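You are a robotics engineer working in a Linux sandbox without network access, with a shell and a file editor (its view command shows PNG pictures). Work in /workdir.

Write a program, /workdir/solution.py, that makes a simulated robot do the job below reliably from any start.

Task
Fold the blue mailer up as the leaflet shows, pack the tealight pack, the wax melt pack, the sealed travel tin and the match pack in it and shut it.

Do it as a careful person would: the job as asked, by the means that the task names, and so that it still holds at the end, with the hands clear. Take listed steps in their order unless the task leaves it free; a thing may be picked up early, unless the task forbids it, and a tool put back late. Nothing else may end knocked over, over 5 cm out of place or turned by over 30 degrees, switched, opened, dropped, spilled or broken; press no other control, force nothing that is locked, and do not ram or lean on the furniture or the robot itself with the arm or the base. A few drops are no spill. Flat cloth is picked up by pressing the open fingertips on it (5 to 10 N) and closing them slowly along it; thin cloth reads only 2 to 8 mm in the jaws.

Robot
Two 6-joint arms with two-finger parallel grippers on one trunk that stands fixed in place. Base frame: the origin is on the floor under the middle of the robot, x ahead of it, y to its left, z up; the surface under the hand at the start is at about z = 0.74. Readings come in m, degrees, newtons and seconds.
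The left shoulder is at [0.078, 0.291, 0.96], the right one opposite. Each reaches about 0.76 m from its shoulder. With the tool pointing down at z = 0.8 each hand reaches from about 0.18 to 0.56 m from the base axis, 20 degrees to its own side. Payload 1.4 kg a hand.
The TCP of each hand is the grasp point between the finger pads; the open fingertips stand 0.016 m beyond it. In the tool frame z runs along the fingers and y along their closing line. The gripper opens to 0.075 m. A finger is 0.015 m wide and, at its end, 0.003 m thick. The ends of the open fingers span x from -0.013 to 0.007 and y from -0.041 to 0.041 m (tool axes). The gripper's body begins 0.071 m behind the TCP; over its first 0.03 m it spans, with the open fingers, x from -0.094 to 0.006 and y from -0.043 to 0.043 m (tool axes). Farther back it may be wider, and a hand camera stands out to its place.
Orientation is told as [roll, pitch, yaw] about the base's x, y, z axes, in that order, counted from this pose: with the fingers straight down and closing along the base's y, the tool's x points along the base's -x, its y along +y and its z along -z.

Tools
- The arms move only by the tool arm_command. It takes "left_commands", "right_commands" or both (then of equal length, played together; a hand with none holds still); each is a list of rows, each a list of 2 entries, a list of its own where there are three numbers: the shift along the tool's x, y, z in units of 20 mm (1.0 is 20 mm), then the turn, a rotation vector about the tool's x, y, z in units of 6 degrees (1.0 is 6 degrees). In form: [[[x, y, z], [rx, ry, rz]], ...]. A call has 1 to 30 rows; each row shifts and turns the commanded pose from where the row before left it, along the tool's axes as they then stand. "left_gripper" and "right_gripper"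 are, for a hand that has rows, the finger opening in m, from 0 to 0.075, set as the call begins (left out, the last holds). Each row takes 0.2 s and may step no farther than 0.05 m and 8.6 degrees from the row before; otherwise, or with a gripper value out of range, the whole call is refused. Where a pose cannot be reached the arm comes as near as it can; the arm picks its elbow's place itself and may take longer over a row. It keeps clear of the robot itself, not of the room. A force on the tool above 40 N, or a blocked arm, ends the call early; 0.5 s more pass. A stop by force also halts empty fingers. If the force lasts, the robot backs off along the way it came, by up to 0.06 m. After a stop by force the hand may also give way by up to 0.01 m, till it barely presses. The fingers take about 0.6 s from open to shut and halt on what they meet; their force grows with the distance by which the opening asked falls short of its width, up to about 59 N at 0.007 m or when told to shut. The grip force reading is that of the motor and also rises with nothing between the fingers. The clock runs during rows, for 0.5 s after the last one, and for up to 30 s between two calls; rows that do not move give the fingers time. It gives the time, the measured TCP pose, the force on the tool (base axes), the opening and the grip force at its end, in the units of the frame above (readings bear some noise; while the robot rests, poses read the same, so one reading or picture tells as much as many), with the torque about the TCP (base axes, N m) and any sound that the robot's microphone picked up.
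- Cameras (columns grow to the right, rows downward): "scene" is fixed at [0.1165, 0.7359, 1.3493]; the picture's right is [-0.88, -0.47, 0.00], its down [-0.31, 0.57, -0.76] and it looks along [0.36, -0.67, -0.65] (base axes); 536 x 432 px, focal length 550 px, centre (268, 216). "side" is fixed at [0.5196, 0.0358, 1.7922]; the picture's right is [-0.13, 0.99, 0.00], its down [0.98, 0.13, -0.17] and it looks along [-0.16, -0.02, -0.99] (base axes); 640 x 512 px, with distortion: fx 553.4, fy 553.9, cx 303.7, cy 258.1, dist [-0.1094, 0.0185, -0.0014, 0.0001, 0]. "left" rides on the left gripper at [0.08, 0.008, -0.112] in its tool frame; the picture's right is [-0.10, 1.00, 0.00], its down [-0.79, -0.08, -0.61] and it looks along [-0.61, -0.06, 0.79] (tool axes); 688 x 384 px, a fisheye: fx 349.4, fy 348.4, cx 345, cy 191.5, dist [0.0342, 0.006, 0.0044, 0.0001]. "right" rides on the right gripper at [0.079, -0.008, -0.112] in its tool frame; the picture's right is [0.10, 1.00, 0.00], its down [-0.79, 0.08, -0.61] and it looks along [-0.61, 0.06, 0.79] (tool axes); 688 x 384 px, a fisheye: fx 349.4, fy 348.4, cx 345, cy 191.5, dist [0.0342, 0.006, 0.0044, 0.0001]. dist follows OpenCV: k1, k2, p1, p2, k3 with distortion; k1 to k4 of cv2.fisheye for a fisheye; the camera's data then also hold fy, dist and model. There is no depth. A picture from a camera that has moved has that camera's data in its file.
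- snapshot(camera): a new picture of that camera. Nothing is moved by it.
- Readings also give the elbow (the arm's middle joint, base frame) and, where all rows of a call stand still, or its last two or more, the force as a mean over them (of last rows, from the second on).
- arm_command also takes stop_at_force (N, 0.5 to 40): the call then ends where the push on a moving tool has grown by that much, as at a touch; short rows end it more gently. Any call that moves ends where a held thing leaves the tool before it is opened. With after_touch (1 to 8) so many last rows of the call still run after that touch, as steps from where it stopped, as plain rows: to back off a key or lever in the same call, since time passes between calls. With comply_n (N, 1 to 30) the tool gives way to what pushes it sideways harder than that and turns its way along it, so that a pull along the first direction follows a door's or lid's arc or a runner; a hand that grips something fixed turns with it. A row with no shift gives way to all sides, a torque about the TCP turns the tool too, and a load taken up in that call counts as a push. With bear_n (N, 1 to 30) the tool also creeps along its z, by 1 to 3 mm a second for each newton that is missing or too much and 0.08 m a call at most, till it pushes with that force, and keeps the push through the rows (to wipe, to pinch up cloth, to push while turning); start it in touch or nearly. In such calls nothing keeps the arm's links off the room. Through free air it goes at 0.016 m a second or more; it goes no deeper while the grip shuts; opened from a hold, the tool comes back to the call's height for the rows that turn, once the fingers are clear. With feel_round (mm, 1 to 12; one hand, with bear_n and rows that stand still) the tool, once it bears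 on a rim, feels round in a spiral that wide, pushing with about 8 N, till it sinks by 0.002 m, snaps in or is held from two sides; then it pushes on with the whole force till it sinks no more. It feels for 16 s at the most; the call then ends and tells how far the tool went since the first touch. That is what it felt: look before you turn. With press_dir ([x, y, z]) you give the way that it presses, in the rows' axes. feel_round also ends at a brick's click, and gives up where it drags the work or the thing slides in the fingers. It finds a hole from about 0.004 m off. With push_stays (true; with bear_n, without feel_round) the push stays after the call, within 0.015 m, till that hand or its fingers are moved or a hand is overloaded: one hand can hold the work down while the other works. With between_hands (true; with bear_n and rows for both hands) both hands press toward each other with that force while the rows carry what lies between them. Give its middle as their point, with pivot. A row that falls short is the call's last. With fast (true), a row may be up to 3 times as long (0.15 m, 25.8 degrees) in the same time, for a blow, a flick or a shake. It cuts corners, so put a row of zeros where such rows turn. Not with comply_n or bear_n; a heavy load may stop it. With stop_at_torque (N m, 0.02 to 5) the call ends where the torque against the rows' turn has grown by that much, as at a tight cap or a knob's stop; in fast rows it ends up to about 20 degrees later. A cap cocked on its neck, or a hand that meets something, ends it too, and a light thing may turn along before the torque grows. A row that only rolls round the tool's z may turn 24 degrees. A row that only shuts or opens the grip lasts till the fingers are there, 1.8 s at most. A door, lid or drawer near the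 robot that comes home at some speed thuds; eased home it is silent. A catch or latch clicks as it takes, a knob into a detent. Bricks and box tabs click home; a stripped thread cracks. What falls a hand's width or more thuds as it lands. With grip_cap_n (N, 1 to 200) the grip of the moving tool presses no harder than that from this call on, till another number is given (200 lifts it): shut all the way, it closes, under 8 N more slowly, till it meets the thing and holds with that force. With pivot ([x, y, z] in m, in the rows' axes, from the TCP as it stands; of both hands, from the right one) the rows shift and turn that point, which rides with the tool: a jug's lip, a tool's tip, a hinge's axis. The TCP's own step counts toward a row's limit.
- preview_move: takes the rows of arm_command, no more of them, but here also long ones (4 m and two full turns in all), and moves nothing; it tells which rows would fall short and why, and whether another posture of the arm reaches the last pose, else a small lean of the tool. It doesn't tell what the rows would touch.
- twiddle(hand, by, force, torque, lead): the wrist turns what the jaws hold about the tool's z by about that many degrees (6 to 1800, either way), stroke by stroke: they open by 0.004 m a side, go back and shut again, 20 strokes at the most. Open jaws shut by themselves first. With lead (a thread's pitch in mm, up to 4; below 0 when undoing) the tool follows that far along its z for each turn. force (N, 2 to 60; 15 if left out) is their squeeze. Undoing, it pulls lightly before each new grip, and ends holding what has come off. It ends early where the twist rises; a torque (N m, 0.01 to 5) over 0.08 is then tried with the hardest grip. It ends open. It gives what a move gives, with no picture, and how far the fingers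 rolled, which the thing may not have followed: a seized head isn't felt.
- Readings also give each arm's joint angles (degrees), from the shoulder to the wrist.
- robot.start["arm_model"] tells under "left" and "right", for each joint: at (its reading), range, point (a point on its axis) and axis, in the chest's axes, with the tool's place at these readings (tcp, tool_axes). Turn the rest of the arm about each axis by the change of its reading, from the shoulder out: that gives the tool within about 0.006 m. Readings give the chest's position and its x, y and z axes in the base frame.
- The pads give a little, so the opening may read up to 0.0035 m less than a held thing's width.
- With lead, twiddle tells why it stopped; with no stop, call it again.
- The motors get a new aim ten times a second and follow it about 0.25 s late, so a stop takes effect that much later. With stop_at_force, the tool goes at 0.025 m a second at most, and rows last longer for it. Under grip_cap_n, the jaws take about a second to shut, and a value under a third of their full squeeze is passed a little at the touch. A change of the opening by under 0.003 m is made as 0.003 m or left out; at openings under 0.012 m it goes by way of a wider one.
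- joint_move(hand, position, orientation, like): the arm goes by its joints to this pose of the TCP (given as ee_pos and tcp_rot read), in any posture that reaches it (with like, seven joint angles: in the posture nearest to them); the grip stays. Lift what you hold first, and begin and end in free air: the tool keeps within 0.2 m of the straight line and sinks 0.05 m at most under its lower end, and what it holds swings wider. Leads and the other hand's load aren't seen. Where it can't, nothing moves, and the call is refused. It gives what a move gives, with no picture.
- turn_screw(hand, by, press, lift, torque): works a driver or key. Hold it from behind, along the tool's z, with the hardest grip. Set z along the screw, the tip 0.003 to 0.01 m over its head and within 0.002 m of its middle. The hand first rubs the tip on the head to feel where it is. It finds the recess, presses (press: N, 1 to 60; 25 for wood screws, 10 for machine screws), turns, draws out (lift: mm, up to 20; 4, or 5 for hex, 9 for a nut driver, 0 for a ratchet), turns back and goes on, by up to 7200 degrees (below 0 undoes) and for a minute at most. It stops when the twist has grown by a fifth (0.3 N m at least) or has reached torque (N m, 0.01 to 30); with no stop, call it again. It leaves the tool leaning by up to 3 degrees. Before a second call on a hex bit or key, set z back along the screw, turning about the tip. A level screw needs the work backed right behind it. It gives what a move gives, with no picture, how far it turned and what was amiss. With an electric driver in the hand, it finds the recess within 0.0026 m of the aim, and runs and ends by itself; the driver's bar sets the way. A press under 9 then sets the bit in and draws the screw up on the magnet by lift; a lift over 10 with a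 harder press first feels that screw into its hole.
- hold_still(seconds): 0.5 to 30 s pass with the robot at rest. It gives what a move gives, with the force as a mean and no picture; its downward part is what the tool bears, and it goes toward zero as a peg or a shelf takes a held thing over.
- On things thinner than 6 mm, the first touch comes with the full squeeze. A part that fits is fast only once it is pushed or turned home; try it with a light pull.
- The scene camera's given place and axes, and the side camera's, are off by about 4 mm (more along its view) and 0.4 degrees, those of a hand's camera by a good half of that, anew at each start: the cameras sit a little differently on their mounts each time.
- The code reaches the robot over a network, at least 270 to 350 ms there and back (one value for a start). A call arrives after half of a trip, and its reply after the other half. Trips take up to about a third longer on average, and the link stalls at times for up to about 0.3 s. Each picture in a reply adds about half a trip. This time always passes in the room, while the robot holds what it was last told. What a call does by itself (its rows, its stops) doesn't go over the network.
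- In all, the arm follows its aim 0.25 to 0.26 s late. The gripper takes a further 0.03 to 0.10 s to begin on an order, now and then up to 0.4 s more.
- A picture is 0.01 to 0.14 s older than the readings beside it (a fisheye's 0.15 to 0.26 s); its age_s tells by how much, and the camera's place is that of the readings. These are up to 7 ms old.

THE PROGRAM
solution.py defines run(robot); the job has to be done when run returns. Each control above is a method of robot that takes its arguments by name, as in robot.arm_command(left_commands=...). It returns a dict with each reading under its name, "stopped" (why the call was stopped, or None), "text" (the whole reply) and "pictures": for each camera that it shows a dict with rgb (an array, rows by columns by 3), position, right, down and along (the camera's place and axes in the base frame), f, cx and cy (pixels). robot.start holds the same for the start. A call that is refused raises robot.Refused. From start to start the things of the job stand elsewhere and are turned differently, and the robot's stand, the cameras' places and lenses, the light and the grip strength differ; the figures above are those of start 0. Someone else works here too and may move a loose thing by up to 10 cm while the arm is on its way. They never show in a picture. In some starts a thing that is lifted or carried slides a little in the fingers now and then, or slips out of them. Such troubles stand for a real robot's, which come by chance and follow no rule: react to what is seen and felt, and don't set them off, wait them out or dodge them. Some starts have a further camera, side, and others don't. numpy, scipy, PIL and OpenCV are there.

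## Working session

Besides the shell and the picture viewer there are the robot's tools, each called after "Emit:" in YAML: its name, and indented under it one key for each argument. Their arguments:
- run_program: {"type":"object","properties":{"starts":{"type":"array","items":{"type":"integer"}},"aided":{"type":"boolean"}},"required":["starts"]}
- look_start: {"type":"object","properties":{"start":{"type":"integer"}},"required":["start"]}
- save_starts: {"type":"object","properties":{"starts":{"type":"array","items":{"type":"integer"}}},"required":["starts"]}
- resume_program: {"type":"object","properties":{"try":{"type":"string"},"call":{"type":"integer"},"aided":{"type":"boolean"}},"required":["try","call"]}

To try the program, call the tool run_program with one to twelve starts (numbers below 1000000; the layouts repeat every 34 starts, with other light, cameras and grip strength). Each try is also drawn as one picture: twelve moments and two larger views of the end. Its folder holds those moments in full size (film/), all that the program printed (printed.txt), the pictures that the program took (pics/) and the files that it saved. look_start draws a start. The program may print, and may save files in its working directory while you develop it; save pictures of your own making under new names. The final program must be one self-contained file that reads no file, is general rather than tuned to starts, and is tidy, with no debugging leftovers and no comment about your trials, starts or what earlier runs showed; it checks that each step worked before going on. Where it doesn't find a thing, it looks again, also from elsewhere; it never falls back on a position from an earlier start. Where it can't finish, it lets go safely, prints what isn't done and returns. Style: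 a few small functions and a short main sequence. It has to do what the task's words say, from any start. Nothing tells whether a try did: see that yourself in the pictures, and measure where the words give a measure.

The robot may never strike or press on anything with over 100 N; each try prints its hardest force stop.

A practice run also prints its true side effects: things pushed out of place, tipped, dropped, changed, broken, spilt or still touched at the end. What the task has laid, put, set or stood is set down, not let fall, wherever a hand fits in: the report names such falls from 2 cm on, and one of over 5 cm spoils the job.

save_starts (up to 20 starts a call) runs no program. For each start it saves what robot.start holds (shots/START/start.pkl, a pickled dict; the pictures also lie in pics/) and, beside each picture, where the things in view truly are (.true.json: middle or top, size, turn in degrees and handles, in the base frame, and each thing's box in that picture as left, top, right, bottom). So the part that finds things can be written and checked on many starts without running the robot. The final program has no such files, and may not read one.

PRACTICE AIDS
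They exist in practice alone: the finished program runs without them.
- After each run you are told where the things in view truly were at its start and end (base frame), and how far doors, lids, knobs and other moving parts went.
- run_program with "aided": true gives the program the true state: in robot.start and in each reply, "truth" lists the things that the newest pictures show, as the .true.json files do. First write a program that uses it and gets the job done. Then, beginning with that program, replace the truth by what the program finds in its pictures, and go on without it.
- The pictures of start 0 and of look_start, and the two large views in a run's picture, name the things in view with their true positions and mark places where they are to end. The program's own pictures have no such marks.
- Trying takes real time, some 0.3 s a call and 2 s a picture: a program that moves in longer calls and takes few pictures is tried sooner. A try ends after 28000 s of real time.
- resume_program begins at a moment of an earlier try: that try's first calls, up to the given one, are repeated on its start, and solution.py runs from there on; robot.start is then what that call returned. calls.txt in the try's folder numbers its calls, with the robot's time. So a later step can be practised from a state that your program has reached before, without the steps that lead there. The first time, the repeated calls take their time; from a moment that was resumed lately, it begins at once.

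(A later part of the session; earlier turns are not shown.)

```bash
cd /workdir; cat src/items.py src/turn.py src/pack.py
```

```text
from fold import *

SIDE = {'tealight pack': 'L', 'wax melt pack': 'L', TIN: 'R', 'match pack': 'R'}
LOOKOUTS = (0.29, 0.28, 2), (0.45, 0.27, -5), (0.33, 0.42, 4), (0.26, 0.16, 14), (0.5, 0.4, -14), (0.42, 0.1, -10)
SOFT_GRIP = 12


def note_items(job, views, names, limit=0.04):
    """Notes where those of the items lie that show clearly. Gives their names."""
    pics, seen = [view(job.belief.x) for _, view in views], []
    for name in names:
        fits = [fit for pic in pics for fit in find_item(pic, name, job.items.get(name))]
        if fits and min(fit[0] for fit in fits) < limit:
            job.items[name] = min(fits, key=lambda fit: fit[0])[1]
            seen.append(name)
    return seen


def seek_items(job, names):
    """Looks for the items from one lookout after another."""
    missing = list(names)
    for x, y, pitch in LOOKOUTS:
        if not missing:
            return
        sides = sorted({SIDE[name] for name in missing})
        goals = {s: pose([x, -SIGN[s] * y, 0.93], turn(Y, pitch) @ DOWN) for s in sides}
        if job.clearances(goals.values()).min() < 0.025:
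            continue
        job.fly(goals, 75)
        for side in sides:
            seen = note_items(job, [job.rig.view(NAME[side])], [name for name in missing if SIDE[name] == side])
            missing = [name for name in missing if name not in seen]
    seen = missing and note_items(job, [job.rig.view(camera) for camera in (*job.rig.fixed, 'left', 'right')], missing, 0.07)
    if len(seen) < len(missing):
        raise Failed('the %s is nowhere to be seen' % next(name for name in missing if name not in seen))


def grasp_of(job, name, place, upright=False, margin=0.005):
    """The plainest pose, with the width between the jaws, in which a hand can close round an item; or None."""
    side, (length, width, _) = SIDE[name], ITEMS[name]
    skews = (0, 30, -30, 60, -60, 90) if name == TIN else (0,) if upright else (0, 15, -15, 28, -28) + (90, 75, 105) * (length < 60)
    leans = [(0, 0)] if upright else [(a, b) for a in (0, -12, 12, -24, 24, -36, -45) for b in (0, -9, 9)]
    options = [(skew, *lean) for skew in skews for lean in leans]
    options.sort(key=lambda o: abs(o[1]) + 3 * abs(o[2]) + (name != TIN) * 1.5 * min(abs(o[0]), 10 + abs(o[0] - 90)))
    for skew, lean, tilt in options:
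        spin = (SIGN[side] * np.degrees(place[2] * (name != TIN)) + 30 * (name == TIN) + skew + 60) % 180 - 60
        R = turn(Z, SIGN[side] * spin) @ turn(Y, lean) @ turn(X, tilt) @ DOWN
        T = pose(np.array([*place[:2], TABLE + 0.011 + 0.0004 * abs(tilt)]) - 0.008 * R[:, 2], R)
        way = T, T @ pose(-0.07 * Z)
        if job.room.admits(T) and all(map(job.rig.hands[side].reaches, way)) and job.clearances(way).min() > margin:
            return T, length if skew > 60 else width / np.cos(np.radians(skew * (name != TIN)))


def come_over(job, name, upright):
    """Brings a hand over an item till its camera shows it lying under the jaws. Gives the grasp."""
    side = SIDE[name]
    for _ in range(6):
        before = job.items[name]
        grasp = grasp_of(job, name, before, upright)
        if grasp is None:
            return None
        job.fly({side: grasp[0] @ pose(-0.07 * Z)}, 75)
        if not note_items(job, [job.rig.view(NAME[side])], [name], 0.05):
            seek_items(job, [name])
        elif np.linalg.norm(job.items[name][:2] - before[:2]) < 0.02:
            return grasp_of(job, name, job.items[name], upright)
    raise Failed('the %s does not come into view under the hand' % name)


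def pick(job, name, upright=False):
    """Takes an item with a light grip. Gives its pose in the hand, or None if it is not held."""
    side, grasp = SIDE[name], come_over(job, name, upright)
    if grasp is None:
        return None
    T, width = grasp
    job.rig.move(**{side: [T @ pose(-0.03 * Z), T]}, grip={side: min(75, width + 26)}, step=0.015, wait=1)
    if apart(job.rig.hands[side].true(), T)[0] > 0.016:
        raise Failed('the hand does not get down to the %s' % name)
    job.rig.move(**{side: T}, grip={side: 0}, grip_cap_n=SOFT_GRIP, wait=7)
    held = np.linalg.inv(job.rig.hands[side].true()) @ lying(job.items[name])
    held[1, 3] = -0.0105 * held[1, 2]
    if holds(job, name):
        return held
    job.rig.move(**{side: T}, grip={side: 75}, grip_cap_n=200, wait=2)
    job.rig.move(**{side: T @ pose(-0.07 * Z)})


def holds(job, name):
    return ITEMS[name][1] - 6 < job.rig.hands[SIDE[name]].opening() < 62


def set_down(job, name, T):
    """Lowers the held item till it stands, and opens the jaws a little."""
    side = SIDE[name]
    job.rig.move(**{side: [raised(T, 8), (T, -2.5 * Z, T[:3, 3])]}, step=0.008, wait=1)
    job.rig.move(**{side: T}, grip={side: min(75, max(job.rig.hands[side].opening(), ITEMS[name][1] - 2) + 9)}, grip_cap_n=200, wait=3)


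def footprint(name, place):
    return apply(lying(place), item_points(name))[::2, :2]


def gap(points, others):
    return np.linalg.norm(points[:, None] - others[None], axis=2).min()


def free_spots(job, name, busy):
    """Places for an item, clear of the busy points and of the other items, the handiest first."""
    room, side = job.room, -SIGN[SIDE[name]]
    edge = room.left if side > 0 else room.right
    others = np.vstack([footprint(other, place) for other, place in job.items.items() if other != name])
    spots = [np.array([x, edge - side * inward, yaw]) for x in np.arange(max(0.27, room.near + 0.045), 0.6, 0.02)
             for inward in np.arange(0, 0.16, 0.02) for yaw in (0, 0.5, -0.5, 1.0, -1.0, 1.57)]
    for spot in sorted(spots, key=lambda p: np.hypot(p[0] - 0.43, p[1] - side * 0.33) + 0.02 * abs(p[2])):
        outline = footprint(name, spot)
        if gap(outline, others) > 0.035 and not in_the_way(outline, busy) and grasp_of(job, name, spot, True, 0.03):
            yield spot


def in_the_way(outline, busy):
    return (np.linalg.norm(outline[:, None] - busy[None, :, :2], axis=2) < busy[:, 2]).any()


def put_aside(job, name, busy):
    """Moves an item to a free spot on its side of the table."""
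    side = SIDE[name]
    if next(free_spots(job, name, busy), None) is None:
        return
    held = pick(job, name)
    if held is None:
        return
    hand = job.rig.hands[side]
    start = hand.true()
    goals = (lying(spot + [0, 0, half]) @ np.linalg.inv(held) for spot in free_spots(job, name, busy) for half in (0, np.pi))
    goal = next((T for T in goals if -60 < spin_of(side, T) < 120 and hand.reaches(T) and hand.reaches(raised(T, 40))), start)
    job.rig.move(**{side: raised(start, 40)})
    job.fly({side: raised(goal, 40)})
    if holds(job, name):
        job.items[name] = place_of(goal @ held)
        set_down(job, name, goal)
    job.rig.move(**{side: goal @ pose(-0.07 * Z)}, grip_cap_n=200)
    job.rig.send({}, grip={side: 75}, wait=2)
    if not note_items(job, [job.rig.view(NAME[side])], [name], 0.05):
        seek_items(job, [name])


def spin_of(side, T):
    """How far a hand's camera is turned from the robot toward that hand's own side."""
    return SIGN[side] * np.degrees(np.arctan2(-T[0, 1], T[1, 1]))


def place_of(T):
    return np.array([T[0, 3], T[1, 3], np.arctan2(T[1, 0], T[0, 0])])


def clear_table(job, busy):
    """Puts aside the items that lie in the way; busy holds discs (x, y, radius)."""
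    for _ in range(3):
        for name in sorted(ITEMS, key=lambda name: -abs(job.items[name][1])):
            if in_the_way(footprint(name, job.items[name]), busy):
                put_aside(job, name, busy)
                job.park(SIDE[name])
from items import *

SHOULDER = {'L': np.array([0.078, 0.291, TABLE]), 'R': np.array([0.078, -0.291, TABLE])}
POSTURES = (0, 0.06, 0.87, 0, 0, 0), (0.06, 0, 0.84, 30, -15, -20), (-0.03, 0.12, 0.83, 40, 0, 20), \
    (0.03, 0.02, 0.85, 10, -25, 60), (-0.04, 0, 0.86, 0, 5, 90), (0.05, 0.12, 0.82, 15, -10, 40)
NEARER, FACING = np.array([0.392, 0, -np.pi / 2]), np.array([0.42, 0, -np.pi / 2])
EAR_FRONT, EAR_BACK, TUCK_SIDE, NOTCH = ((150, -64), (1, -1)), ((150, 64), (1, 1)), ((84, 231), (4, 3)), ((0, -111), (0, -1))


class Room:
    """Where there is room to work, judged from how the things lie at the start."""

    def __init__(self, place, items):
        rim, spots = apply(lying(place), RIM_POINT), np.array(list(items.values()))
        self.near, self.far = min(rim[:, 0].min(), spots[:, 0].min() - 0.02), rim[:, 0].max() + 0.008
        self.left, self.right = max(0.305, spots[:, 1].max()), min(-0.305, spots[:, 1].min())
        lid_left = np.cos(place[2]) > 0
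        self.sideways = np.array([min(0.39, self.far - 0.219), -0.06 if lid_left else 0.06, np.radians(-8 if lid_left else -172)])

    def admits(self, T):
        """Whether a hand at T keeps off the slope of the leaflet's stand."""
        x, y, z = apply(T, HULL).T
        return ((x < self.far - 0.005 + 0.58 * (z - TABLE)) | (abs(y) > 0.33)).all()


def seek_mailer(job):
    for x, y in ((0.28, 0.33), (0.25, 0.15), (0.3, 0.45)):
        job.rig.move(**{s: pose([x, -SIGN[s] * y, 0.95], turn(Z, SIGN[s] * 100 * y) @ DOWN) for s in 'LR'}, grip=dict(L=75, R=75), **TRAVEL)
        views = [job.rig.view(camera) for camera in (*job.rig.fixed, 'left', 'right')]
        place = find_mailer([view(job.belief.x) for _, view in views], {})
        if place is not None:
            job.belief.reset('place', place, (0.015, 0.015, 0.06))
            job.belief.update(views[:-2])
            return
    raise Failed('the mailer is nowhere to be seen')


def calibrate(job, side):
    """Learns an arm's errors from pictures of the flat blank."""
    hand, s = job.rig.hands[side], -SIGN[side]
    x, y, _ = job.belief.get('place')
    for dx, dy, z, lean, pitch, spin in POSTURES:
        T = pose([np.clip(x, 0.38, 0.45) + dx, np.clip(y, -0.07, 0.07) + s * dy, z], turn(X, -s * lean) @ turn(Y, pitch) @ turn(Z, -s * spin) @ DOWN)
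        if hand.reaches(T):
            job.rig.move(**{side: T}, wait=1, **TRAVEL)
            pic = job.rig.robot.snapshot(camera=hand.name)['pictures'][hand.name]
            shift = None if hand.shift.any() else hand.tip_shift(pic)
            hand.shift = hand.shift if shift is None else shift
            job.belief.update([(hand.name, hand.view(pic))], (24, 12, 6, 3, 2))
    job.rig.move(**{side: PARK[side]}, **TRAVEL)


def survey(job):
    seek_mailer(job)
    for side in 'LR':
        calibrate(job, side)
    seek_items(job, ITEMS)
    job.room = Room(job.belief.get('place'), job.items)


def route(job, goal):
    """Places on the mailer's way to goal that keep it off the leaflet's stand."""
    start = job.belief.get('place')
    change = goal - start
    change[2] = (change[2] + np.pi) % (2 * np.pi) - np.pi
    rim = carried(frames_of(np.eye(4), job.belief.angles())[RIM_PANEL], RIM_POINT)
    way = [start + s * change for s in np.linspace(0, 1, 2 + int(max(abs(change / (0.015, 0.015, 0.08)))))]
    return [start] + [place - X * max(0, apply(lying(place), rim[rim[:, 2] < 0.06])[:, 0].max() - job.room.far) for place in way[1:]]


def work_space(job, turning=False):
    """Discs (x, y, radius) that the mailer and the fingers will sweep."""
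    room = job.room
    discs = [(*FACING[:2], 0.2)] + [(FACING[0] + dx, dy, 0.06) for dx in (-0.05, 0.03) for dy in (-0.21, 0.21)]
    if turning:
        way = route(job, room.sideways)
        discs += [(*p[:2], 0.008) for place in way[1:] for p in apply(lying(place), RIM_POINT[::2])]
        discs += [(*place[:2], 0.19) for place in way] + [(*apply(lying(room.sideways), (0, 0.27, 0))[:2], 0.06)]
        swing = np.linspace(room.sideways, NEARER, 10)
        discs += [(*apply(lying(place), (x, y, 0))[:2], 0.04) for place in swing for x in (-0.195, 0.195) for y in (-0.04, 0.04)]
    return np.array(discs)


def finger_at(side, P):
    """A hand with its closed fingertips at P, leant as the reach asks."""
    out = (P - SHOULDER[side]) * (1, 1, 0)
    R = turn(np.cross(Z, out), -np.interp(np.linalg.norm(out), (0.4, 0.62), (0, 40))) @ turn(Z, SIGN[side] * 80) @ DOWN
    return pose(P - R @ TIP, R)


def nook_pairs(place):
    """Pairs of opposite inside corners of the blank, as (point, way out) for the left and the right hand."""
    for first, second in ((EAR_FRONT, EAR_BACK), (EAR_FRONT, TUCK_SIDE), (NOTCH, TUCK_SIDE)):
        for s in (1, -1):
            pair = [(np.array([side * x, y, 0]) / 1000, unit([side * u, v, 0])) for side, ((x, y), (u, v)) in ((s, first), (-s, second))]
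            yield dict(zip('RL', sorted(pair, key=lambda nook: apply(lying(place), nook[0])[1])))


def leads(job, nooks, way):
    """How many places of the way the fingertips can lead the blank through in these corners."""
    for k, place in enumerate(way):
        tips = {side: apply(lying(place), nooks[side][0]) for side in 'LR'}
        if tips['L'][1] < tips['R'][1] + 0.08 or not all(
                P[0] > job.room.near + 0.005 and job.rig.hands[side].reaches(finger_at(side, P)) for side, P in tips.items()):
            return k
    return len(way)


def lead_blank(job, nooks, goal):
    """Sets a fingertip in each of two corners of the blank and leads it over the table toward goal."""
    def tips(place, out=0.0, up=0.0):
        return {side: apply(lying(place), point + out * way_out + up * Z) for side, (point, way_out) in nooks.items()}

    def spots(place, out=0.0, up=0.0, squeeze=0.0, down=0.0, coming=None):
        at = tips(place, out, up)
        drag = {side: 0 if coming is None else 0.6 * down * unit(P - tips(coming)[side]) for side, P in at.items()}
        return {side: (finger_at(side, P), squeeze * unit(at[OTHER[side]] - P) - down * Z + drag[side], P) for side, P in at.items()}

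    def go(stages, **options):
        job.rig.move(**{side: [stage[side] for stage in stages] for side in 'LR'}, **options)
    before = job.belief.get('place')
    go([spots(before, 0.014, 0.06)], grip=dict(L=0, R=0), **TRAVEL)
    job.look(0.006)
    way = route(job, goal)
    way = way[:leads(job, nooks, way)]
    if len(way) > 1:
        go([spots(way[0], 0.014, 0.02), spots(way[0], 0.014), spots(way[0], 0.012, 0, 0, 4), spots(way[0], 0, 0, 3.5, 4)], step=0.01)
        for k in range(0, len(way) - 1, 4):
            end = way[k:k + 5][-1]
            go([spots(place, 0, 0, 3, 3.5, coming) for coming, place in zip(way[k:], way[k + 1:k + 5])], step=0.01)
            if max(np.linalg.norm(apply(job.rig.hands[side].true(), TIP) - P) for side, P in tips(end).items()) > 0.03:
                break
        go([spots(end, 0.003, 0, 0, 2), spots(end, 0.012, 0.006), spots(end, 0.014, 0.06)], step=0.015)
        job.belief.reset('place', end, (0.008, 0.008, 0.06))
        job.look()


def turn_blank(job):
    """Lays the flat blank with its lid to one side, where both hands can get at its walls."""
    goal = job.room.sideways
    for _ in range(9):
        way = route(job, goal)
        if (abs(way[-1] - way[0]) < (0.014, 0.02, 0.1)).all():
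            return
        lead_blank(job, max(nook_pairs(way[0]), key=lambda nooks: leads(job, nooks, way)), goal)
    raise Failed('the blank does not turn')


def lay_out(job):
    clear_table(job, work_space(job, True))
    turn_blank(job)
from sides import *

BERTHS = {'tealight pack': (31, 30, -15), 'wax melt pack': (33, -19, 4), TIN: (44, 26, -15), 'match pack': (42, -23, 4)}


def in_mailer(job, name):
    """Whether the hand's camera shows the item's colour on the mailer's floor."""
    pic = job.rig.view(NAME[SIDE[name]])[1](job.belief.x)
    floor = np.array([(x, y, 15) for x in range(-76, 77, 4) for y in range(-52, 57, 4)]) / 1000
    return sample(item_mask(pic['rgb'], name), project(pic, apply(job.belief.place(), floor))[None]).sum() > 20


def gate(job, height):
    return job.spot((175, -35, height), aim(90, 0, -8))


def lower_into_mailer(job, name):
    """Lowers the held item near the middle, then takes it to its berth with the hand leant away from the wall."""
    x, y, lean = BERTHS[name]
    for _ in range(3):
        job.work([job.spot((x - 14, y * 0.4, 85), aim(90, 0, -8))])
        job.look(0.006, (NAME[job.worker], 'scene'))
        job.work([job.spot((x - 14, y * 0.4, 34), aim(90, 0, min(lean, 0)))], step=0.012)
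        if job.feel(job.worker)[0][2] < 46:
            floor = 6 + ITEMS[name][1] / 2 * np.sin(np.radians(abs(lean)))
            job.work([job.spot((x, y, floor + 22), aim(90, 0, lean))], step=0.008)
            set_down(job, name, job.spot((x, y, floor), aim(90, 0, lean))[0])
            job.work([job.spot((x, y * 0.7, 45), aim(90, 0, lean)), job.spot((x, y * 0.4, 85), aim(90, 0, -8))], step=0.012)
            return
        x -= 8
    raise Failed('the %s catches on a wall' % name)


def pack_item(job, name):
    if pick(job, name, upright=True) is None:
        if grasp_of(job, name, job.items[name], True) is None:
            put_aside(job, name, work_space(job))
        return False
    job.work([raised(job.rig.hands[job.worker].true(), 40)])
    job.fly({job.worker: gate(job, 45)[0]})
    job.work([gate(job, 85)])
    if holds(job, name):
        lower_into_mailer(job, name)
    job.rig.send({}, grip={job.worker: 75}, wait=2, grip_cap_n=200)
    done = in_mailer(job, name)
    job.work([gate(job, 85)], **TRAVEL)
    if not done:
        seek_items(job, [name])
    return done


def pack_items(job):
    face_robot(job)
    for name in ITEMS:
        job.sides(SIDE[name])
        for _ in range(4):
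            if name not in job.packed:
                job.park(job.helper)
                if pack_item(job, name):
                    job.packed.add(name)
                    job.items[name] = job.belief.get('place')
        if name not in job.packed:
            raise Failed('the %s does not get into the mailer' % name)
    job.park()
    job.look(0.008)
```

```bash
cd /workdir; cat src/lid.py src/dev.py src/blank.py; cat tools/lg.sh tools/sum.sh tools/mk.sh
```

```text
from pack import *

SIDE_ON = 70


def clamp_lid(job):
    """The helping hand takes the lid and its flat wing from the side."""
    axes = aim(-90, -SIDE_ON, 0)
    job.help([job.spot(job.on_panel('lid', (-67, 150, 1)) - 85 * axes[:, 2], axes)], grip=50, **TRAVEL)
    job.look(0.008)
    job.help([job.spot(job.on_panel('lid', (-67, 150, 1)), axes)])
    job.expect(lid=0)
    job.holding, job.braced = job.spot(job.on_panel('lid', (-67, 150, 1)), axes), True
    job.help([job.holding], grip=0, wait=3)
    job.bear(7)


def swing(job, arc, force, end, stride=20):
    """Sweeps a flap of the lid round with the front finger."""
    job.work([arc.spot(-38, shift=(60, -10, 5))], grip=62, **TRAVEL)
    job.look()
    job.work([arc.spot(-38), arc.spot(-20)])
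    job.sweep(arc, -15, end, force, stride=stride)


def release(job, arc, start, rest):
    job.work([arc.spot(start)], grip=62, wait=1)
    job.work([arc.spot(a) for a in np.linspace(start, rest - 12, 4)[1:]] + [arc.spot(rest - 12, shift=-70 * arc.axes[:, 2])], step=0.015)
    job.expect(10, **{arc.crease: rest})
    job.look()


def fold_tuck(job):
    arc = Arc(job, 'tuck', (35, 270, -1), aim(90, 58, 0), pad=(6, 31))
    swing(job, arc, 5, 110, 15)
    release(job, arc, 100, 62)


def fold_wing(job):
    """Sweeps a wing round and squeezes it onto the lid."""
    arc = Arc(job, 'wing', (118, 164, -2), aim(90, SIDE_ON, 0), pad=31)
    swing(job, arc, 3.5, 130)
    job.work([job.spot(arc.at(132) * (1, 0, 1) + (0, 57, 0), arc.axes)], grip=0, wait=3)
    release(job, arc, 135, 90)


def take_tuck(job):
    """The working hand takes the tuck flap, and the hand that held the lid becomes the worker."""
    clamp, job.holding = job.holding and job.holding[0], None
    job.sides(job.helper)
    axes = turn(X, job.angle('tuck')) @ aim(-90, -40, 0)
    point = job.on_panel('tuck', (15, 250, 1))
    job.help([job.spot(point - 70 * axes[:, 2] - side * X, axes) for side in (100, 0)], grip=36, **TRAVEL)
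    job.help([job.spot(point, axes)], step=0.015)
    job.help([job.spot(point, axes)], grip=0, wait=3)
    if clamp is not None:
        job.work([clamp], grip=62, wait=2)
        job.work([clamp @ pose(-0.085 * Z)])
    job.holding = job.spot(point, axes)
    job.bear(7)


def let_tuck_go(job):
    T, job.holding, job.braced = job.holding[0], None, False
    job.help([T], step=0.012)
    job.help([T], grip=36, wait=2)
    job.help([T @ pose(-0.07 * Z), job.spot((-200, -40, 170), aim(-60, -30, 0))], deg=8)


def fold_flaps(job):
    """Folds the tuck flap and one wing while the other, flat wing is held; then that wing, while the tuck flap is held."""
    face_robot(job)
    job.sides('R')
    if job.angle('tuck') < 45 or job.angle('wing') < 80:
        clamp_lid(job)
        if job.angle('tuck') < 45:
            fold_tuck(job)
        fold_wing(job)
    take_tuck(job)
    fold_wing(job)
    let_tuck_go(job)
    if job.angle('tuck') < 40 or min(job.belief.angles()['wing' + side] for side in 'LR') < 80:
        raise Failed('a flap of the lid does not stay folded')


def steady(job):
    """Lays the helping hand's closed fingers across a side wall's ridge, and presses the mailer down by it. Gives their way off."""
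    point, axes = np.array([-80, -51, 60.0]), aim(0, -SIDE_ON, 0)
    job.doubt(6, 'lid', 'tuck')
    job.hover(point + (-45, 0, 30), axes, 0)
    job.holding = job.spot(point, axes, force=-7 * Z)
    job.help([job.spot(point + (-8, 0, 10), axes), job.holding], step=0.012)
    job.look(0.002)
    return [job.spot(point + way, axes) for way in ((0, 0, 3), (-25, 0, 8), (-90, 0, 30))]


def open_lid(job):
    """Swings a lid that hangs half shut right back, with the open jaws astride its tuck flap."""
    lid, aside = job.angle('lid'), (70, -15, 20)
    arc = Arc(job, 'lid', (56, 264, 1), lambda a: turn(Z, -20) @ turn(X, 0.8 * a - 16) @ aim(0, 64, 0), 'tuck')
    job.work([arc.spot(lid, shift=aside)], grip=34, **TRAVEL)
    job.work([arc.spot(a) for a in np.linspace(lid, -35, 7)], step=0.012, wait=8)
    job.work([arc.spot(-15), arc.spot(0), arc.spot(0, shift=aside)])
    job.expect(15, lid=5)
    job.doubt(8, 'tuck')
    job.look(0.002)


def wedge(job, lid, tuck, opening, back=0, down=0, above=0):
    """Open jaws astride the crease between the lid and its tuck flap."""
    front = job.on_panel('tuck', (0, 268, -1), lid=lid, tuck=tuck)
    return job.spot(front + above * Z, turn(X, max(0, lid + tuck / 2 - 90)) @ aim(90, 35, 0), (4, opening / 2), (0, back, -down))


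def bring_lid_down(job):
    """Folds the tuck flap under between the open jaws, and leads it in behind the front wall."""
    job.work([job.spot((190, -20, 190), aim(90, 40, 0))], grip=45, **TRAVEL)
    way_off = steady(job)
    if job.angle('lid') > 20:
        open_lid(job)
    lid, tuck = job.angle('lid'), job.angle('tuck')
    job.work([job.spot((150, 30, 235), aim(90, 45, 0)), wedge(job, lid, tuck, 45, above=28)], grip=45, **TRAVEL)
    job.work([wedge(job, lid, tuck, 45, above=10), wedge(job, lid, tuck, 45, 0, 1), wedge(job, max(lid + 5, 3), 85, 45, 0, 4),
              wedge(job, max(lid + 8, 15), 108, 45, 1.5, 5)], step=0.008)
    job.work([wedge(job, 30, 110, 45, 1, 5)], step=0.006)
    job.work([wedge(job, 34, 116, 40, 1, 5), wedge(job, 42, 117, 40, 0, 4)], grip=40, step=0.004)
    job.holding = None
    job.help(way_off, step=0.015)
    for lid in (56, 64, 72):
        job.work([wedge(job, lid, 117, 40, 0, 3)], step=0.006)


def press_lid(job):
    """Presses the lid home with one finger. Tells whether it went all the way down."""
    def top(lid, down=0, above=0):
        return job.spot(job.on_panel('lid', (0, 195, -1), lid=lid) + above * Z, aim(90, 35, 0), (4, -32), -down * Z)
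    job.work([top(72, 3)], grip=64, step=0.008)
    if job.lag(top(72)) > 22:
        job.work([top(50), top(50, 0, 70)], step=0.008)
        return False
    job.work([top(80, 3), top(90, 4), top(90, 12)], step=0.008, wait=10)
    height = job.feel(job.worker, (4, -32))[0][2]
    job.work([top(90), top(80), top(60), top(60, 0, 80)], step=0.008)
    return height < 68


def shut_lid(job):
    job.sides('L')
    if job.angle('lid') < 72:
        bring_lid_down(job)
    else:
        job.fly({job.worker: job.spot((0, -45, 150), aim(90, 35, 0))[0]}, 64)
    down = press_lid(job)
    job.expect(25, lid=70)
    job.expect(15, tuck=80, wingL=90, wingR=90)
    job.park()
    job.look(0.015, ('left', 'right', *job.rig.fixed))
    if not down or job.angle('lid') < 84:
        raise Failed('the lid does not stay shut')
from main import *
import pickle, time, sys, traceback, glob
np.set_printoptions(precision=4, suppress=True, linewidth=200)
SHORT = {'front wall': 'front', 'back wall': 'back', 'lid': 'lid', 'tuck flap': 'tuck'}
for _s, _n in (('L', 'left'), ('R', 'right')):
    for _k, _v in {'front ear': 'fear', 'back ear': 'bear', 'outer wall': 'outer', 'wall top': 'top', 'inner wall': 'inner', 'lid wing': 'wing'}.items():
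        SHORT[_n + ' ' + _k] = _v + _s
class DEV:
    n = 0; calls = 0; truth = {}; fresh = {}; seen = {}; job = None; file = None; matched = 0; stop = None; resume = None; start = None; peeks = (); experiment = None; call = None; retry = False; cams = ('scene',)
def caller():
    f, o = sys._getframe(1), []
    while f:
        n = f.f_code.co_name
        if n not in ('work', 'help', 'move', 'send', 'play', 'run', 'dev_run', 'go', '<listcomp>', '<lambda>', 'view', 'arm_command', 'snapshot', 'look', 'joint_move', 'odd') and not n.startswith('dev_'):
            o.append(n)
        f = f.f_back
        if len(o) == 2 or f is None or f.f_code.co_name == 'dev_run': break
    return '/'.join(o[::-1])
def log(*a):
    print('%6.1f c%d' % (DEV.job.rig.last['clock'] if DEV.job else 0, DEV.calls), *a, file=DEV.file, flush=True)
class Spy:
    def __init__(s, robot): s.robot, s.start, s.Refused = robot, robot.start, robot.Refused
    def odd(s, r):
        DEV.calls += 1
        odd = [l for l in r['text'].split('\n') if not l.startswith(('clock', 'left_', 'right_', 'chest', 'stopped')) and 'joints allow' not in l and 'stops so far' not in l]
        if odd or r['stopped']: log('!!', caller(), r['stopped'] or '', *odd)
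        return r
    def arm_command(s, **k): return s.odd(s.robot.arm_command(**k))
    def joint_move(s, **k): log('joint_move'); return s.odd(s.robot.joint_move(**k))
    def hold_still(s, **k): return s.odd(s.robot.hold_still(**k))
    def snapshot(s, camera):
        r = s.robot.snapshot(camera=camera); DEV.n += 1; DEV.calls += 1
        now = {t['name']: t for t in r.get('truth') or []}; DEV.truth.update(now); DEV.fresh.update(now)
        pic, rig = r['pictures'][camera], DEV.job.rig
        hand = next((h for h in rig.hands.values() if h.name == camera), None)
        p = hand.view(pic)(rig.belief.x) if hand else pic
        pickle.dump(dict(tag=caller(), cam=camera, pic=dict(p, rgb=cv2.imencode('.png', pic['rgb'][..., ::-1], [cv2.IMWRITE_PNG_COMPRESSION, 1])[1]), raw={k: v for k, v in pic.items() if k != 'rgb'},
                         q=hand and hand.bent(camera_pose(pic) @ np.linalg.inv(hand.mount)), truth=r.get('truth'), true={h: H.true() for h, H in rig.hands.items()},
                         w={h: H.reading('grip_width') for h, H in rig.hands.items()}, x=rig.belief.x.copy(), cov=rig.belief.cov.copy(), clock=rig.last['clock']), open('log_%03d.pkl' % DEV.n, 'wb'))
        return r
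def true_angles(T): return {SHORT[k[12:]]: t['now'] for k, t in T.items() if k[12:] in SHORT and 'now' in t}
def versus(job, everything=False):
    B, T = job.belief, DEV.fresh; DEV.fresh = {}; A, p = true_angles(T), B.get('place')
    o = 'at %.0f %.0f %.0f' % (p[0] * 1000, p[1] * 1000, np.degrees(p[2]))
    if 'blue mailer' in T:
        m = T['blue mailer']; o += ' err %.0f %.0f %.0f' % (*(p[:2] - m['centre'][:2]) * 1000, (np.degrees(p[2]) - m['yaw'] + 180) % 360 - 180) + (' TILT%s' % m['tilt'] if m['tilt'] > 1 else '')
    for f, v in B.angles().items():
        t = A.get(f, v)
        if (f in A or everything > 1) and ((abs(t - v) > 4 and everything != 1) or abs(t - DEV.seen.get(f, 0)) > 2.5 or (everything > 1 and abs(t) > 2)):
            o += ' %s=%.0f(%s)' % (f, v, '%.0f' % t if f in A else '?'); DEV.seen[f] = t
    return o
def wrap(owner, name, after):
    plain = owner[name] if isinstance(owner, dict) else getattr(owner, name)
    def dev_hook(*a, **k):
        t = time.process_time(); r = plain(*a, **k); after(r, time.process_time() - t, *a, **k); return r
    if isinstance(owner, dict): owner[name] = dev_hook
    else: setattr(owner, name, dev_hook)
def dev_update(r, t, B, views, *a):
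    DEV.matched = r
    if caller().split('/')[-1] in ('calibrate', 'seek_mailer'): log('#%d' % DEV.n, caller(), 'n%d ag%.2f' % (r, B.agreement(views)), versus(DEV.job))
def dev_look(r, t, job, *a, **k): log('#%d LOOK' % DEV.n, caller(), 'n%d ag%.2f' % (DEV.matched, job.belief.agreement(r)), versus(job), '%.1fs' % t)
def dev_move(r, t, rig, **k):
    job, o = DEV.job, ''
    for h in 'LR':
        if h in k:
            p, F = job.feel(h); g = k[h][-1] if isinstance(k[h], list) else k[h]; g = g[0] if isinstance(g, tuple) else g
            e = np.linalg.inv(job.frame())[:3, :3] @ (apply(rig.hands[h].true(), TIP) - apply(g, TIP)) * 1000
            o += ' | %s %.0f %.0f %.0f e %.0f %.0f %.0f F %.1f %.1f %.1f w%.1f' % (h, *p, *e, *F, rig.hands[h].opening())
    log(' ', caller(), o); save_state(job, None)
    if caller().split('/')[-1] in DEV.peeks: peek(job, cams=DEV.cams)
def dev_note(r, t, job, views, names, *a):
    o = ''
    for n in names:
        T = DEV.fresh.get(n); p = job.items.get(n)
        o += ' | %s ' % n[:6] + ('%.0f %.0f %.0f' % (p[0] * 1000, p[1] * 1000, np.degrees(p[2])) if n in r else 'unseen')
        if T: o += ' err %.0f %.0f %.0f' % (*(p[:2] - T['centre'][:2]) * 1000, (np.degrees(p[2]) - T['yaw'] + 90) % 180 - 90) if n in r else ' (in view at %s)' % T['centre']
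    DEV.fresh = {}; log('#%d ITEM' % DEV.n, caller(), o)
def dev_felt(r, t, arc, near): log('    felt %s %.0f>%.1f T%.1f' % (arc.crease, near, *r))
def dev_pause(r, t, rig, s):
    if 'pause' in DEV.peeks: peek(DEV.job, 'paused', DEV.cams)
wrap(Rig, 'pause', dev_pause); wrap(Belief, 'update', dev_update); wrap(Job, 'look', dev_look); wrap(Rig, 'move', dev_move); wrap(globals(), 'note_items', dev_note); wrap(Arc, 'felt', dev_felt)
def dev_withdraw(job, plain=Job.withdraw):
    why = str(sys.exc_info()[1])[:70]; log('!! WITHDRAW', why); print('retry at %.0f c%d:' % (job.rig.last['clock'], DEV.calls), why); peek(job, 'failed', ('scene',)); plain(job)
Job.withdraw = dev_withdraw
def peek(job, tag='', cams=('scene', 'left', 'right')):
    for c in cams: job.rig.view(c)
    o = versus(job, 2 if tag in ('end', 'failed') else 1); log('#%d PEEK' % DEV.n, tag, o); return o
def save_state(job, k):
    rig = job.rig
    S = dict(k=k, clock=rig.last['clock'], calls=DEV.calls, x=rig.belief.x, cov=rig.belief.cov, fixed=rig.fixed, job={a: b for a, b in job.__dict__.items() if a not in ('rig', 'belief', 'room')}, room=job.room and job.room.__dict__,
             ee=np.r_[rig.last['left_ee_pos'], rig.last['right_ee_pos']], H={h: (H.cmd, H.mount, H.shift, H.kin.__dict__) for h, H in rig.hands.items()})
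    if k: pickle.dump(S, open('state_%s_c%d.pkl' % (k, DEV.calls), 'wb'))
    else:
        with open('states.pkl', 'ab') as f: pickle.dump(S, f)
def stream(f):
    with open(f, 'rb') as f:
        while f.peek(1): yield pickle.load(f)
def load_state(robot):
    ee = np.r_[robot.start['left_ee_pos'], robot.start['right_ee_pos']]
    files = glob.glob('/workdir/runs/%s*/%s' % (DEV.resume or '', 'states.pkl' if DEV.experiment else 'state_*_c*.pkl'))
    S = min((S for f in files for S in stream(f)), key=lambda S: abs(S['clock'] - robot.start['clock']) * 0.0002 + abs(ee - S['ee']).sum() if DEV.call is None else abs(S['calls'] - DEV.call))
    rig = Rig.__new__(Rig); rig.robot, rig.last, rig.belief, rig.fixed, rig.clicks, rig.hands = robot, robot.start, Belief(), S['fixed'], 0, {}
    rig.belief.x, rig.belief.cov = S['x'], S['cov']
    for h, (cmd, mount, shift, kin) in S['H'].items():
        H = rig.hands[h] = Hand.__new__(Hand); H.rig, H.name, H.cmd, H.mount, H.shift = rig, NAME[h], cmd, mount, shift
        H.kin = Kin.__new__(Kin); H.kin.__dict__.update(kin)
    job = Job(rig); job.__dict__.update(S['job']); job.room = Room.__new__(Room); job.room.__dict__.update(S['room']); DEV.calls = S['calls']
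    print('resumed', S['k'], S['calls'], 'clock', S['clock'], robot.start['clock'], 'ee off %.4f' % abs(ee - S['ee']).max())
    return job, S['k'] and [s.__name__ for s in STEPS].index(S['k'])
def dev_run(robot):
    DEV.file = open('log.txt', 'w'); robot = Spy(robot)
    job, first = load_state(robot) if robot.start['clock'] > 1 else (Job(Rig(robot)), 0)
    DEV.job = job; steps = [DEV.experiment] if DEV.experiment else STEPS[first:]
    for step in steps:
        if step in STEPS[1:]: save_state(job, step.__name__)
        log('=====', step.__name__)
        try:
            attempt(job, step) if DEV.retry else step(job)
        except (Failed, robot.Refused) as why:
            log('FAILED', why); print('FAILED in', step.__name__, 'at', job.rig.last['clock'], str(why)[:90]); peek(job, 'failed'); return
        except Exception:
            print(traceback.format_exc()[-900:]); log(traceback.format_exc()); return
        if step.__name__ == DEV.stop: break
    if step in STEPS[:-1]: save_state(job, STEPS[STEPS.index(step) + 1].__name__)
    print('END', job.rig.last['clock']); peek(job, 'end')
run = dev_run
from base import *

TABLE = 0.74
CARD = 0.0025
TIN = 'sealed travel tin'
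ITEMS = {'tealight pack': (82, 42, 19), 'wax melt pack': (75, 40, 18), TIN: (50, 50, 21), 'match pack': (56, 36, 17)}


def mirrored(points):
    return points + [(-x, y) for x, y in points[::-1]]


def build_panels():
    """name -> (parent, point on the crease, its axis, outline) in mm, in the flat blank's frame."""
    X, Y = np.array([1.0, 0, 0]), np.array([0, 1.0, 0])
    panels = {
        'base': (None, None, None, mirrored([(93, -59), (93, 59)])),
        'front': ('base', (0, -59), -X, mirrored([(0, -106), (6, -108), (9, -112), (10, -116.5), (90, -116.5), (90, -59)])),
        'back': ('base', (0, 59), X, mirrored([(90, 59), (90, 117)])),
        'lid': ('back', (0, 117), X, mirrored([(82, 117), (82, 231.4)])),
        'tuck': ('lid', (0, 231.4), X, mirrored([(77.5, 231.4), (77.5, 264), (75, 273), (69, 280), (60, 283)])),
    }
    ear = [(90, 62), (140, 62), (145, 66), (145, 98), (121, 112), (90, 115)]
    for side, s in (('L', -1), ('R', 1)):
        parts = {
            'outer': ('base', 93.2, [(93.2, -59.5), (151.2, -59.5), (151.2, 59.5), (93.2, 59.5)]),
            'top': ('outer' + side, 151.2, [(151.2, -55.5), (158, -55.5), (158, 55.5), (151.2, 55.5)]),
            'inner': ('top' + side, 158, [(158, -55.5), (214, -52.5), (214, 52.5), (158, 55.5)]),
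            'fear': ('front', 90, [(x, -y) for x, y in ear[::-1]]),
            'bear': ('back', 90, ear),
            'wing': ('lid', 82, [(82, 120), (92, 122), (103, 129), (113, 139), (122, 152), (131, 168), (131, 207), (82, 225)]),
        }
        for name, (parent, x, outline) in parts.items():
            panels[name + side] = (parent, (s * x, 0), -s * Y, [(s * u, v) for u, v in outline][::s])
    return panels


PANELS = build_panels()


def crease_pose(name, angle):
    _, point, axis, _ = PANELS[name]
    R, p = turn(axis, angle), np.array([*point, CARD * 500]) / 1000
    return pose(p - R @ p, R)


def panel_pose(name, angles):
    parent = PANELS[name][0]
    return panel_pose(parent, angles) @ crease_pose(name, angles[name]) if parent else np.eye(4)


def panel_poses(angles):
    poses = {}
    for name, (parent, *_) in PANELS.items():
        poses[name] = poses[parent] @ crease_pose(name, angles.get(name, 0.0)) if parent else np.eye(4)
    return poses
#!/bin/bash
# lg.sh RUN.START [from-step] [grep-pattern]: the log without the holder's part
r=${1%%.*}; s=${1#*.}; f=$(ls -d /workdir/runs/$(printf %03d $((10#$r)))_start$s)/log.txt
awk -v k="===== ${2:-}" 'index($0,k){f=1} f' $f | grep -E "${3:-.}" | sed -E 's/^ *([0-9]+)\.[0-9] /\1 /; s/  +/ /g; s/; the commanded pose is now the measured one//; s/ at [-0-9]+ [-0-9]+ [-0-9]+ err/ err/; s/ [0-9.]+s$//; s/ [a-z_]+\// /' | cut -c1-${W:-170}
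#!/bin/bash
# sum.sh RUN: one summary a start from the dev logs
for d in /workdir/runs/$(printf %03d $((10#$1)))_start*; do echo "== ${d##*/}: $(grep -E 'WITHDRAW|FAILED|Traceback' $d/log.txt | sed -E 's/^ *([0-9]+)\.[0-9] /\1 /; s/!! WITHDRAW/W/' | cut -c1-70 | tr '\n' ';')"
grep -E 'PEEK (end|failed)' $d/log.txt | tail -1 | grep -oE ' (lid|tuck|back|front|wing.|top.)=[^ ]+' | tr -d '\n'; echo; done
#!/bin/bash
# usage: mk.sh [dev ['python lines']]  -> concatenates the sources into solution.py
cd /workdir; : > solution.py
for f in base blank see rig fold items turn walls sides pack lid main $1; do [ -f src/$f.py ] && { grep -v '^from [a-z0-9_]* import \*' src/$f.py >> solution.py; echo >> solution.py; }; done
[ -n "$2" ] && echo "$2" >> solution.py
python3 - <<'P'
import re
s=re.sub(r'\n{4,}','\n\n\n',open('solution.py').read()).rstrip()+'\n'
open('solution.py','w').write(s); compile(s,'solution.py','exec')
P
```

```bash
cd /workdir; diff old/src_061/walls.py src/walls.py; W=210 tools/lg.sh 63.5 raise_back | head -60
```

```text
23c23,25
<     """Slides the closed fingers in under the lid and pushes the back wall over."""
---
>     """Slides the closed fingers in under the lid and swings it up, then pushes the back wall itself over."""
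>     def axes(angle):
>         return aim(-90, 0, np.interp(angle, (50, 100, 150), (62, 50, 35)))
27c29
<     way = [(10, 'tuck', 271, 10), (30, 'tuck', 271, 15), (50, 'tuck', 268, 18), (62, 'lid', 215, 15), (72, 'lid', 160, 9)]
---
>     way = [(10, 'tuck', 271, 10), (30, 'tuck', 271, 15), (50, 'tuck', 268, 18), (62, 'lid', 215, 15), (72, 'lid', 170, 10)]
29,36c31,34
<     arc = Arc(job, 'back', (0, 106, -2), lambda a: aim(-90, 0, np.interp(a, (100, 150), (50, 35))))
<     for _ in range(3):
<         job.work([arc.spot(64, 0.5), arc.spot(80, 2.5)], step=0.015)
<         if np.hypot(*job.feel(job.worker)[0][1:] - (59, 0)) < 66:
<             break
<     else:
<         raise Failed('the finger does not get down to the back wall')
<     job.sweep(arc, 80, 150, 3, stride=18)
---
>     by_lid, arc = Arc(job, 'back', (0, 160, -2), axes, 'lid', lid=bend + 9), Arc(job, 'back', (0, 105, -2), axes)
>     job.sweep(by_lid, 72, 115, 1.5, stride=22)
>     job.work([by_lid.spot(a) for a in (100, 80, 60, 40)] + [arc.spot(42)], step=0.015)
>     job.sweep(arc, 42, 150, 1.5, stride=18)
109 c70 ===== raise_back
113 c71 crack_lid | R 0 281 53 e 0 -0 -0 F 0.1 -0.1 0.0 w28.1
117 c72 hover | L 0 98 71 e 0 -2 -3 F 0.2 0.2 0.6 w0.0
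117 c75 #36 LOOK hover n655 ag1.00 err -7 2 -0
121 c76 hold | L -0 100 7 e -0 0 3 F 0.2 0.7 -7.9 w0.0
125 c77 crack_lid | L 1 100 7 e 1 -0 3 F 0.4 4.2 -14.8 w0.0 | R 2 271 4 e 2 2 1 F 0.1 -7.5 -3.6 w28.6
129 c78 crack_lid | L 1 100 7 e 1 -0 3 F 0.4 4.0 -14.4 w0.0 | R 3 251 85 e 3 6 -7 F 0.1 -7.2 -0.6 w28.6
133 c79 crack_lid | L 0 100 6 e 0 -0 2 F 0.2 0.7 -7.9 w0.0 | R 1 292 35 e 1 -1 -2 F -0.1 -0.0 0.8 w28.1
135 c80 let_go | L 2 98 31 e 2 -2 -3 F -0.1 -0.1 0.9 w0.0
135 c83 #39 LOOK crack_lid n583 ag1.00 err -7 2 -0 lid=9(9)
139 c84 hover | L 3 -22 37 e 3 2 3 F -0.6 -0.9 -0.1 w0.0
139 c87 #42 LOOK hover n539 ag0.99 err -7 2 -0
143 c88 hold | L -3 -21 5 e -3 3 1 F 0.7 -0.5 -8.5 w0.0
147 c89 push_back_wall | L -2 -23 5 e -2 1 1 F 0.8 0.4 -9.1 w0.0 | R -1 267 28 e -1 2 -5 F 0.4 0.2 0.6 w0.0
152 c90 push_back_wall | L -2 -22 5 e -2 2 1 F 0.8 0.3 -10.0 w0.0 | R 2 82 113 e 2 2 3 F 0.3 -2.5 -1.0 w0.0
154 c91 sweep | L -2 -23 5 e -2 1 1 F 0.8 0.8 -10.6 w0.0 | R -0 43 104 e -0 1 3 F 0.3 -2.2 -1.2 w0.0
154 c91 felt back 94>93.3 T2.4
156 c92 sweep | L -3 -22 5 e -3 2 1 F 0.8 0.7 -11.0 w0.0 | R -1 4 91 e -1 -4 4 F -0.1 -1.2 -1.4 w0.0
156 c92 felt back 115>115.9 T1.7
160 c93 push_back_wall | L -2 -22 5 e -2 2 1 F 0.9 -0.0 -9.1 w0.0 | R 2 94 33 e 2 -1 4 F -0.5 0.4 -0.5 w0.0
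162 c94 sweep | L -3 -22 5 e -3 2 1 F 0.9 0.2 -10.4 w0.0 | R -0 83 39 e -0 -2 -1 F -0.7 0.6 0.6 w0.0
162 c94 felt back 60>61.5 T-0.2
163 c95 sweep | L -2 -22 5 e -2 2 1 F 0.6 0.1 -10.3 w0.0 | R -0 73 42 e -0 1 -3 F 0.2 -1.0 0.4 w0.0
163 c95 felt back 78>75.2 T1.1
164 c96 sweep | L -2 -22 5 e -2 2 1 F 0.5 0.2 -10.7 w0.0 | R -0 60 43 e -0 3 -4 F 0.2 -1.6 0.2 w0.0
164 c96 felt back 96>92.8 T1.6
166 c97 sweep | L -3 -21 5 e -3 3 1 F 0.8 0.4 -11.0 w0.0 | R 0 50 39 e 0 6 -6 F 0.1 -2.7 -0.6 w0.0
166 c97 felt back 114>107.9 T2.8
167 c98 sweep | L -3 -21 5 e -3 3 1 F 0.8 0.5 -11.4 w0.0 | R 0 37 36 e 0 6 -3 F 0.2 -3.9 -2.3 w0.0
167 c98 felt back 131>126.4 T4.5
169 c99 sweep | L -3 -21 5 e -3 3 1 F 0.7 0.6 -11.4 w0.0 | R 1 31 32 e 1 10 4 F 0.4 -5.5 -6.3 w0.0
169 c99 felt back 149>136.8 T8.3
170 c100 sweep | L -4 -21 5 e -4 3 1 F 1.0 1.7 -13.6 w0.0 | R 1 30 31 e 1 10 4 F 0.5 -7.8 -9.5 w0.0
170 c100 felt back 150>138.2 T12.2
171 c101 sweep | L -4 -21 5 e -4 3 1 F 1.1 2.8 -15.8 w0.0 | R 1 29 30 e 1 9 2 F 0.4 -9.6 -12.2 w0.0
171 c101 felt back 150>140.3 T15.4
173 c102 sweep | L -3 -21 5 e -3 3 1 F 1.3 4.0 -17.7 w0.0 | R 2 29 28 e 2 8 1 F 0.2 -10.9 -14.4 w0.0
173 c102 felt back 150>142.1 T18.0
174 c103 sweep | L -3 -21 5 e -3 3 1 F 1.3 4.6 -19.2 w0.0 | R 2 28 27 e 2 7 0 F 0.1 -12.0 -16.0 w0.0
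174 c103 felt back 150>144.0 T20.0
175 c104 sweep | L -3 -21 6 e -3 3 2 F 1.4 5.3 -20.4 w0.0 | R 2 28 26 e 2 7 -1 F 0.0 -12.8 -17.3 w0.0
175 c104 felt back 150>145.4 T21.5
176 c105 sweep | L -3 -21 5 e -3 3 1 F 1.4 5.6 -21.1 w0.0 | R 3 28 25 e 3 7 -2 F 0.1 -13.7 -18.6 w0.0
176 c105 felt back 150>145.9 T23.1
177 c106 sweep | L -3 -21 5 e -3 3 1 F 1.4 5.8 -21.2 w0.0 | R 3 27 25 e 3 6 -2 F -0.0 -14.3 -19.4 w0.0
177 c106 felt back 150>147.6 T24.1
178 c107 sweep | L -3 -21 5 e -3 3 1 F 1.4 5.8 -21.2 w0.0 | R 3 26 23 e 3 5 -4 F -0.1 -14.3 -19.8 w0.0
178 c107 felt back 150>150.1 T24.4
189 c109 push_back_wall | L -2 -23 4 e -2 1 0 F 0.7 0.0 -9.0 w0.0 | R -2 197 67 e -2 -3 -3 F 0.2 1.4 1.0 w0.0
191 c110 let_go | L 0 -23 32 e 0 1 -2 F -0.2 -1.5 0.9 w0.0
193 c111 push_back_wall | L 31 -188 70 e 1 2 0 F -0.4 -0.2 0.5 w0.0
193 c114 #45 LOOK push_back_wall n74 ag0.87 err -37 -18 12 TILT20 back=93(89) lid=-4(-4) bearL=-12(-37) bearR=-11(-37)
193 c114 ===== raise_front
200 c115 slip_under_front | R 0 58 262 e 0 0 5 F -0.1 0.3 -0.7 w44.5
204 c116 slip_under_front | R -0 185 149 e -0 -0 -3 F -0.7 0.4 0.9 w44.5
208 c117 slip_under_front | L 69 -94 2 e 1 -2 -1 F 0.1 0.5 -0.3 w0.0
211 c118 slip_under_front | R 0 85 260 e 0 -1 5 F 0.0 0.3 -0.8 w44.5
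211 c118 !! WITHDRAW the right hand cannot reach that far
211 c119 #46 PEEK failed err -42 -4 15 TILT5 back=93(93) lid=-4(-1) bearL=-12(?) bearR=-11(?)
221 c125 !! withdraw right hand out of reach, approached as far as the arm can: row 10 (row 10: the arm can't take that pose from this posture; short by 0.005 m and 0.0 degrees)
```

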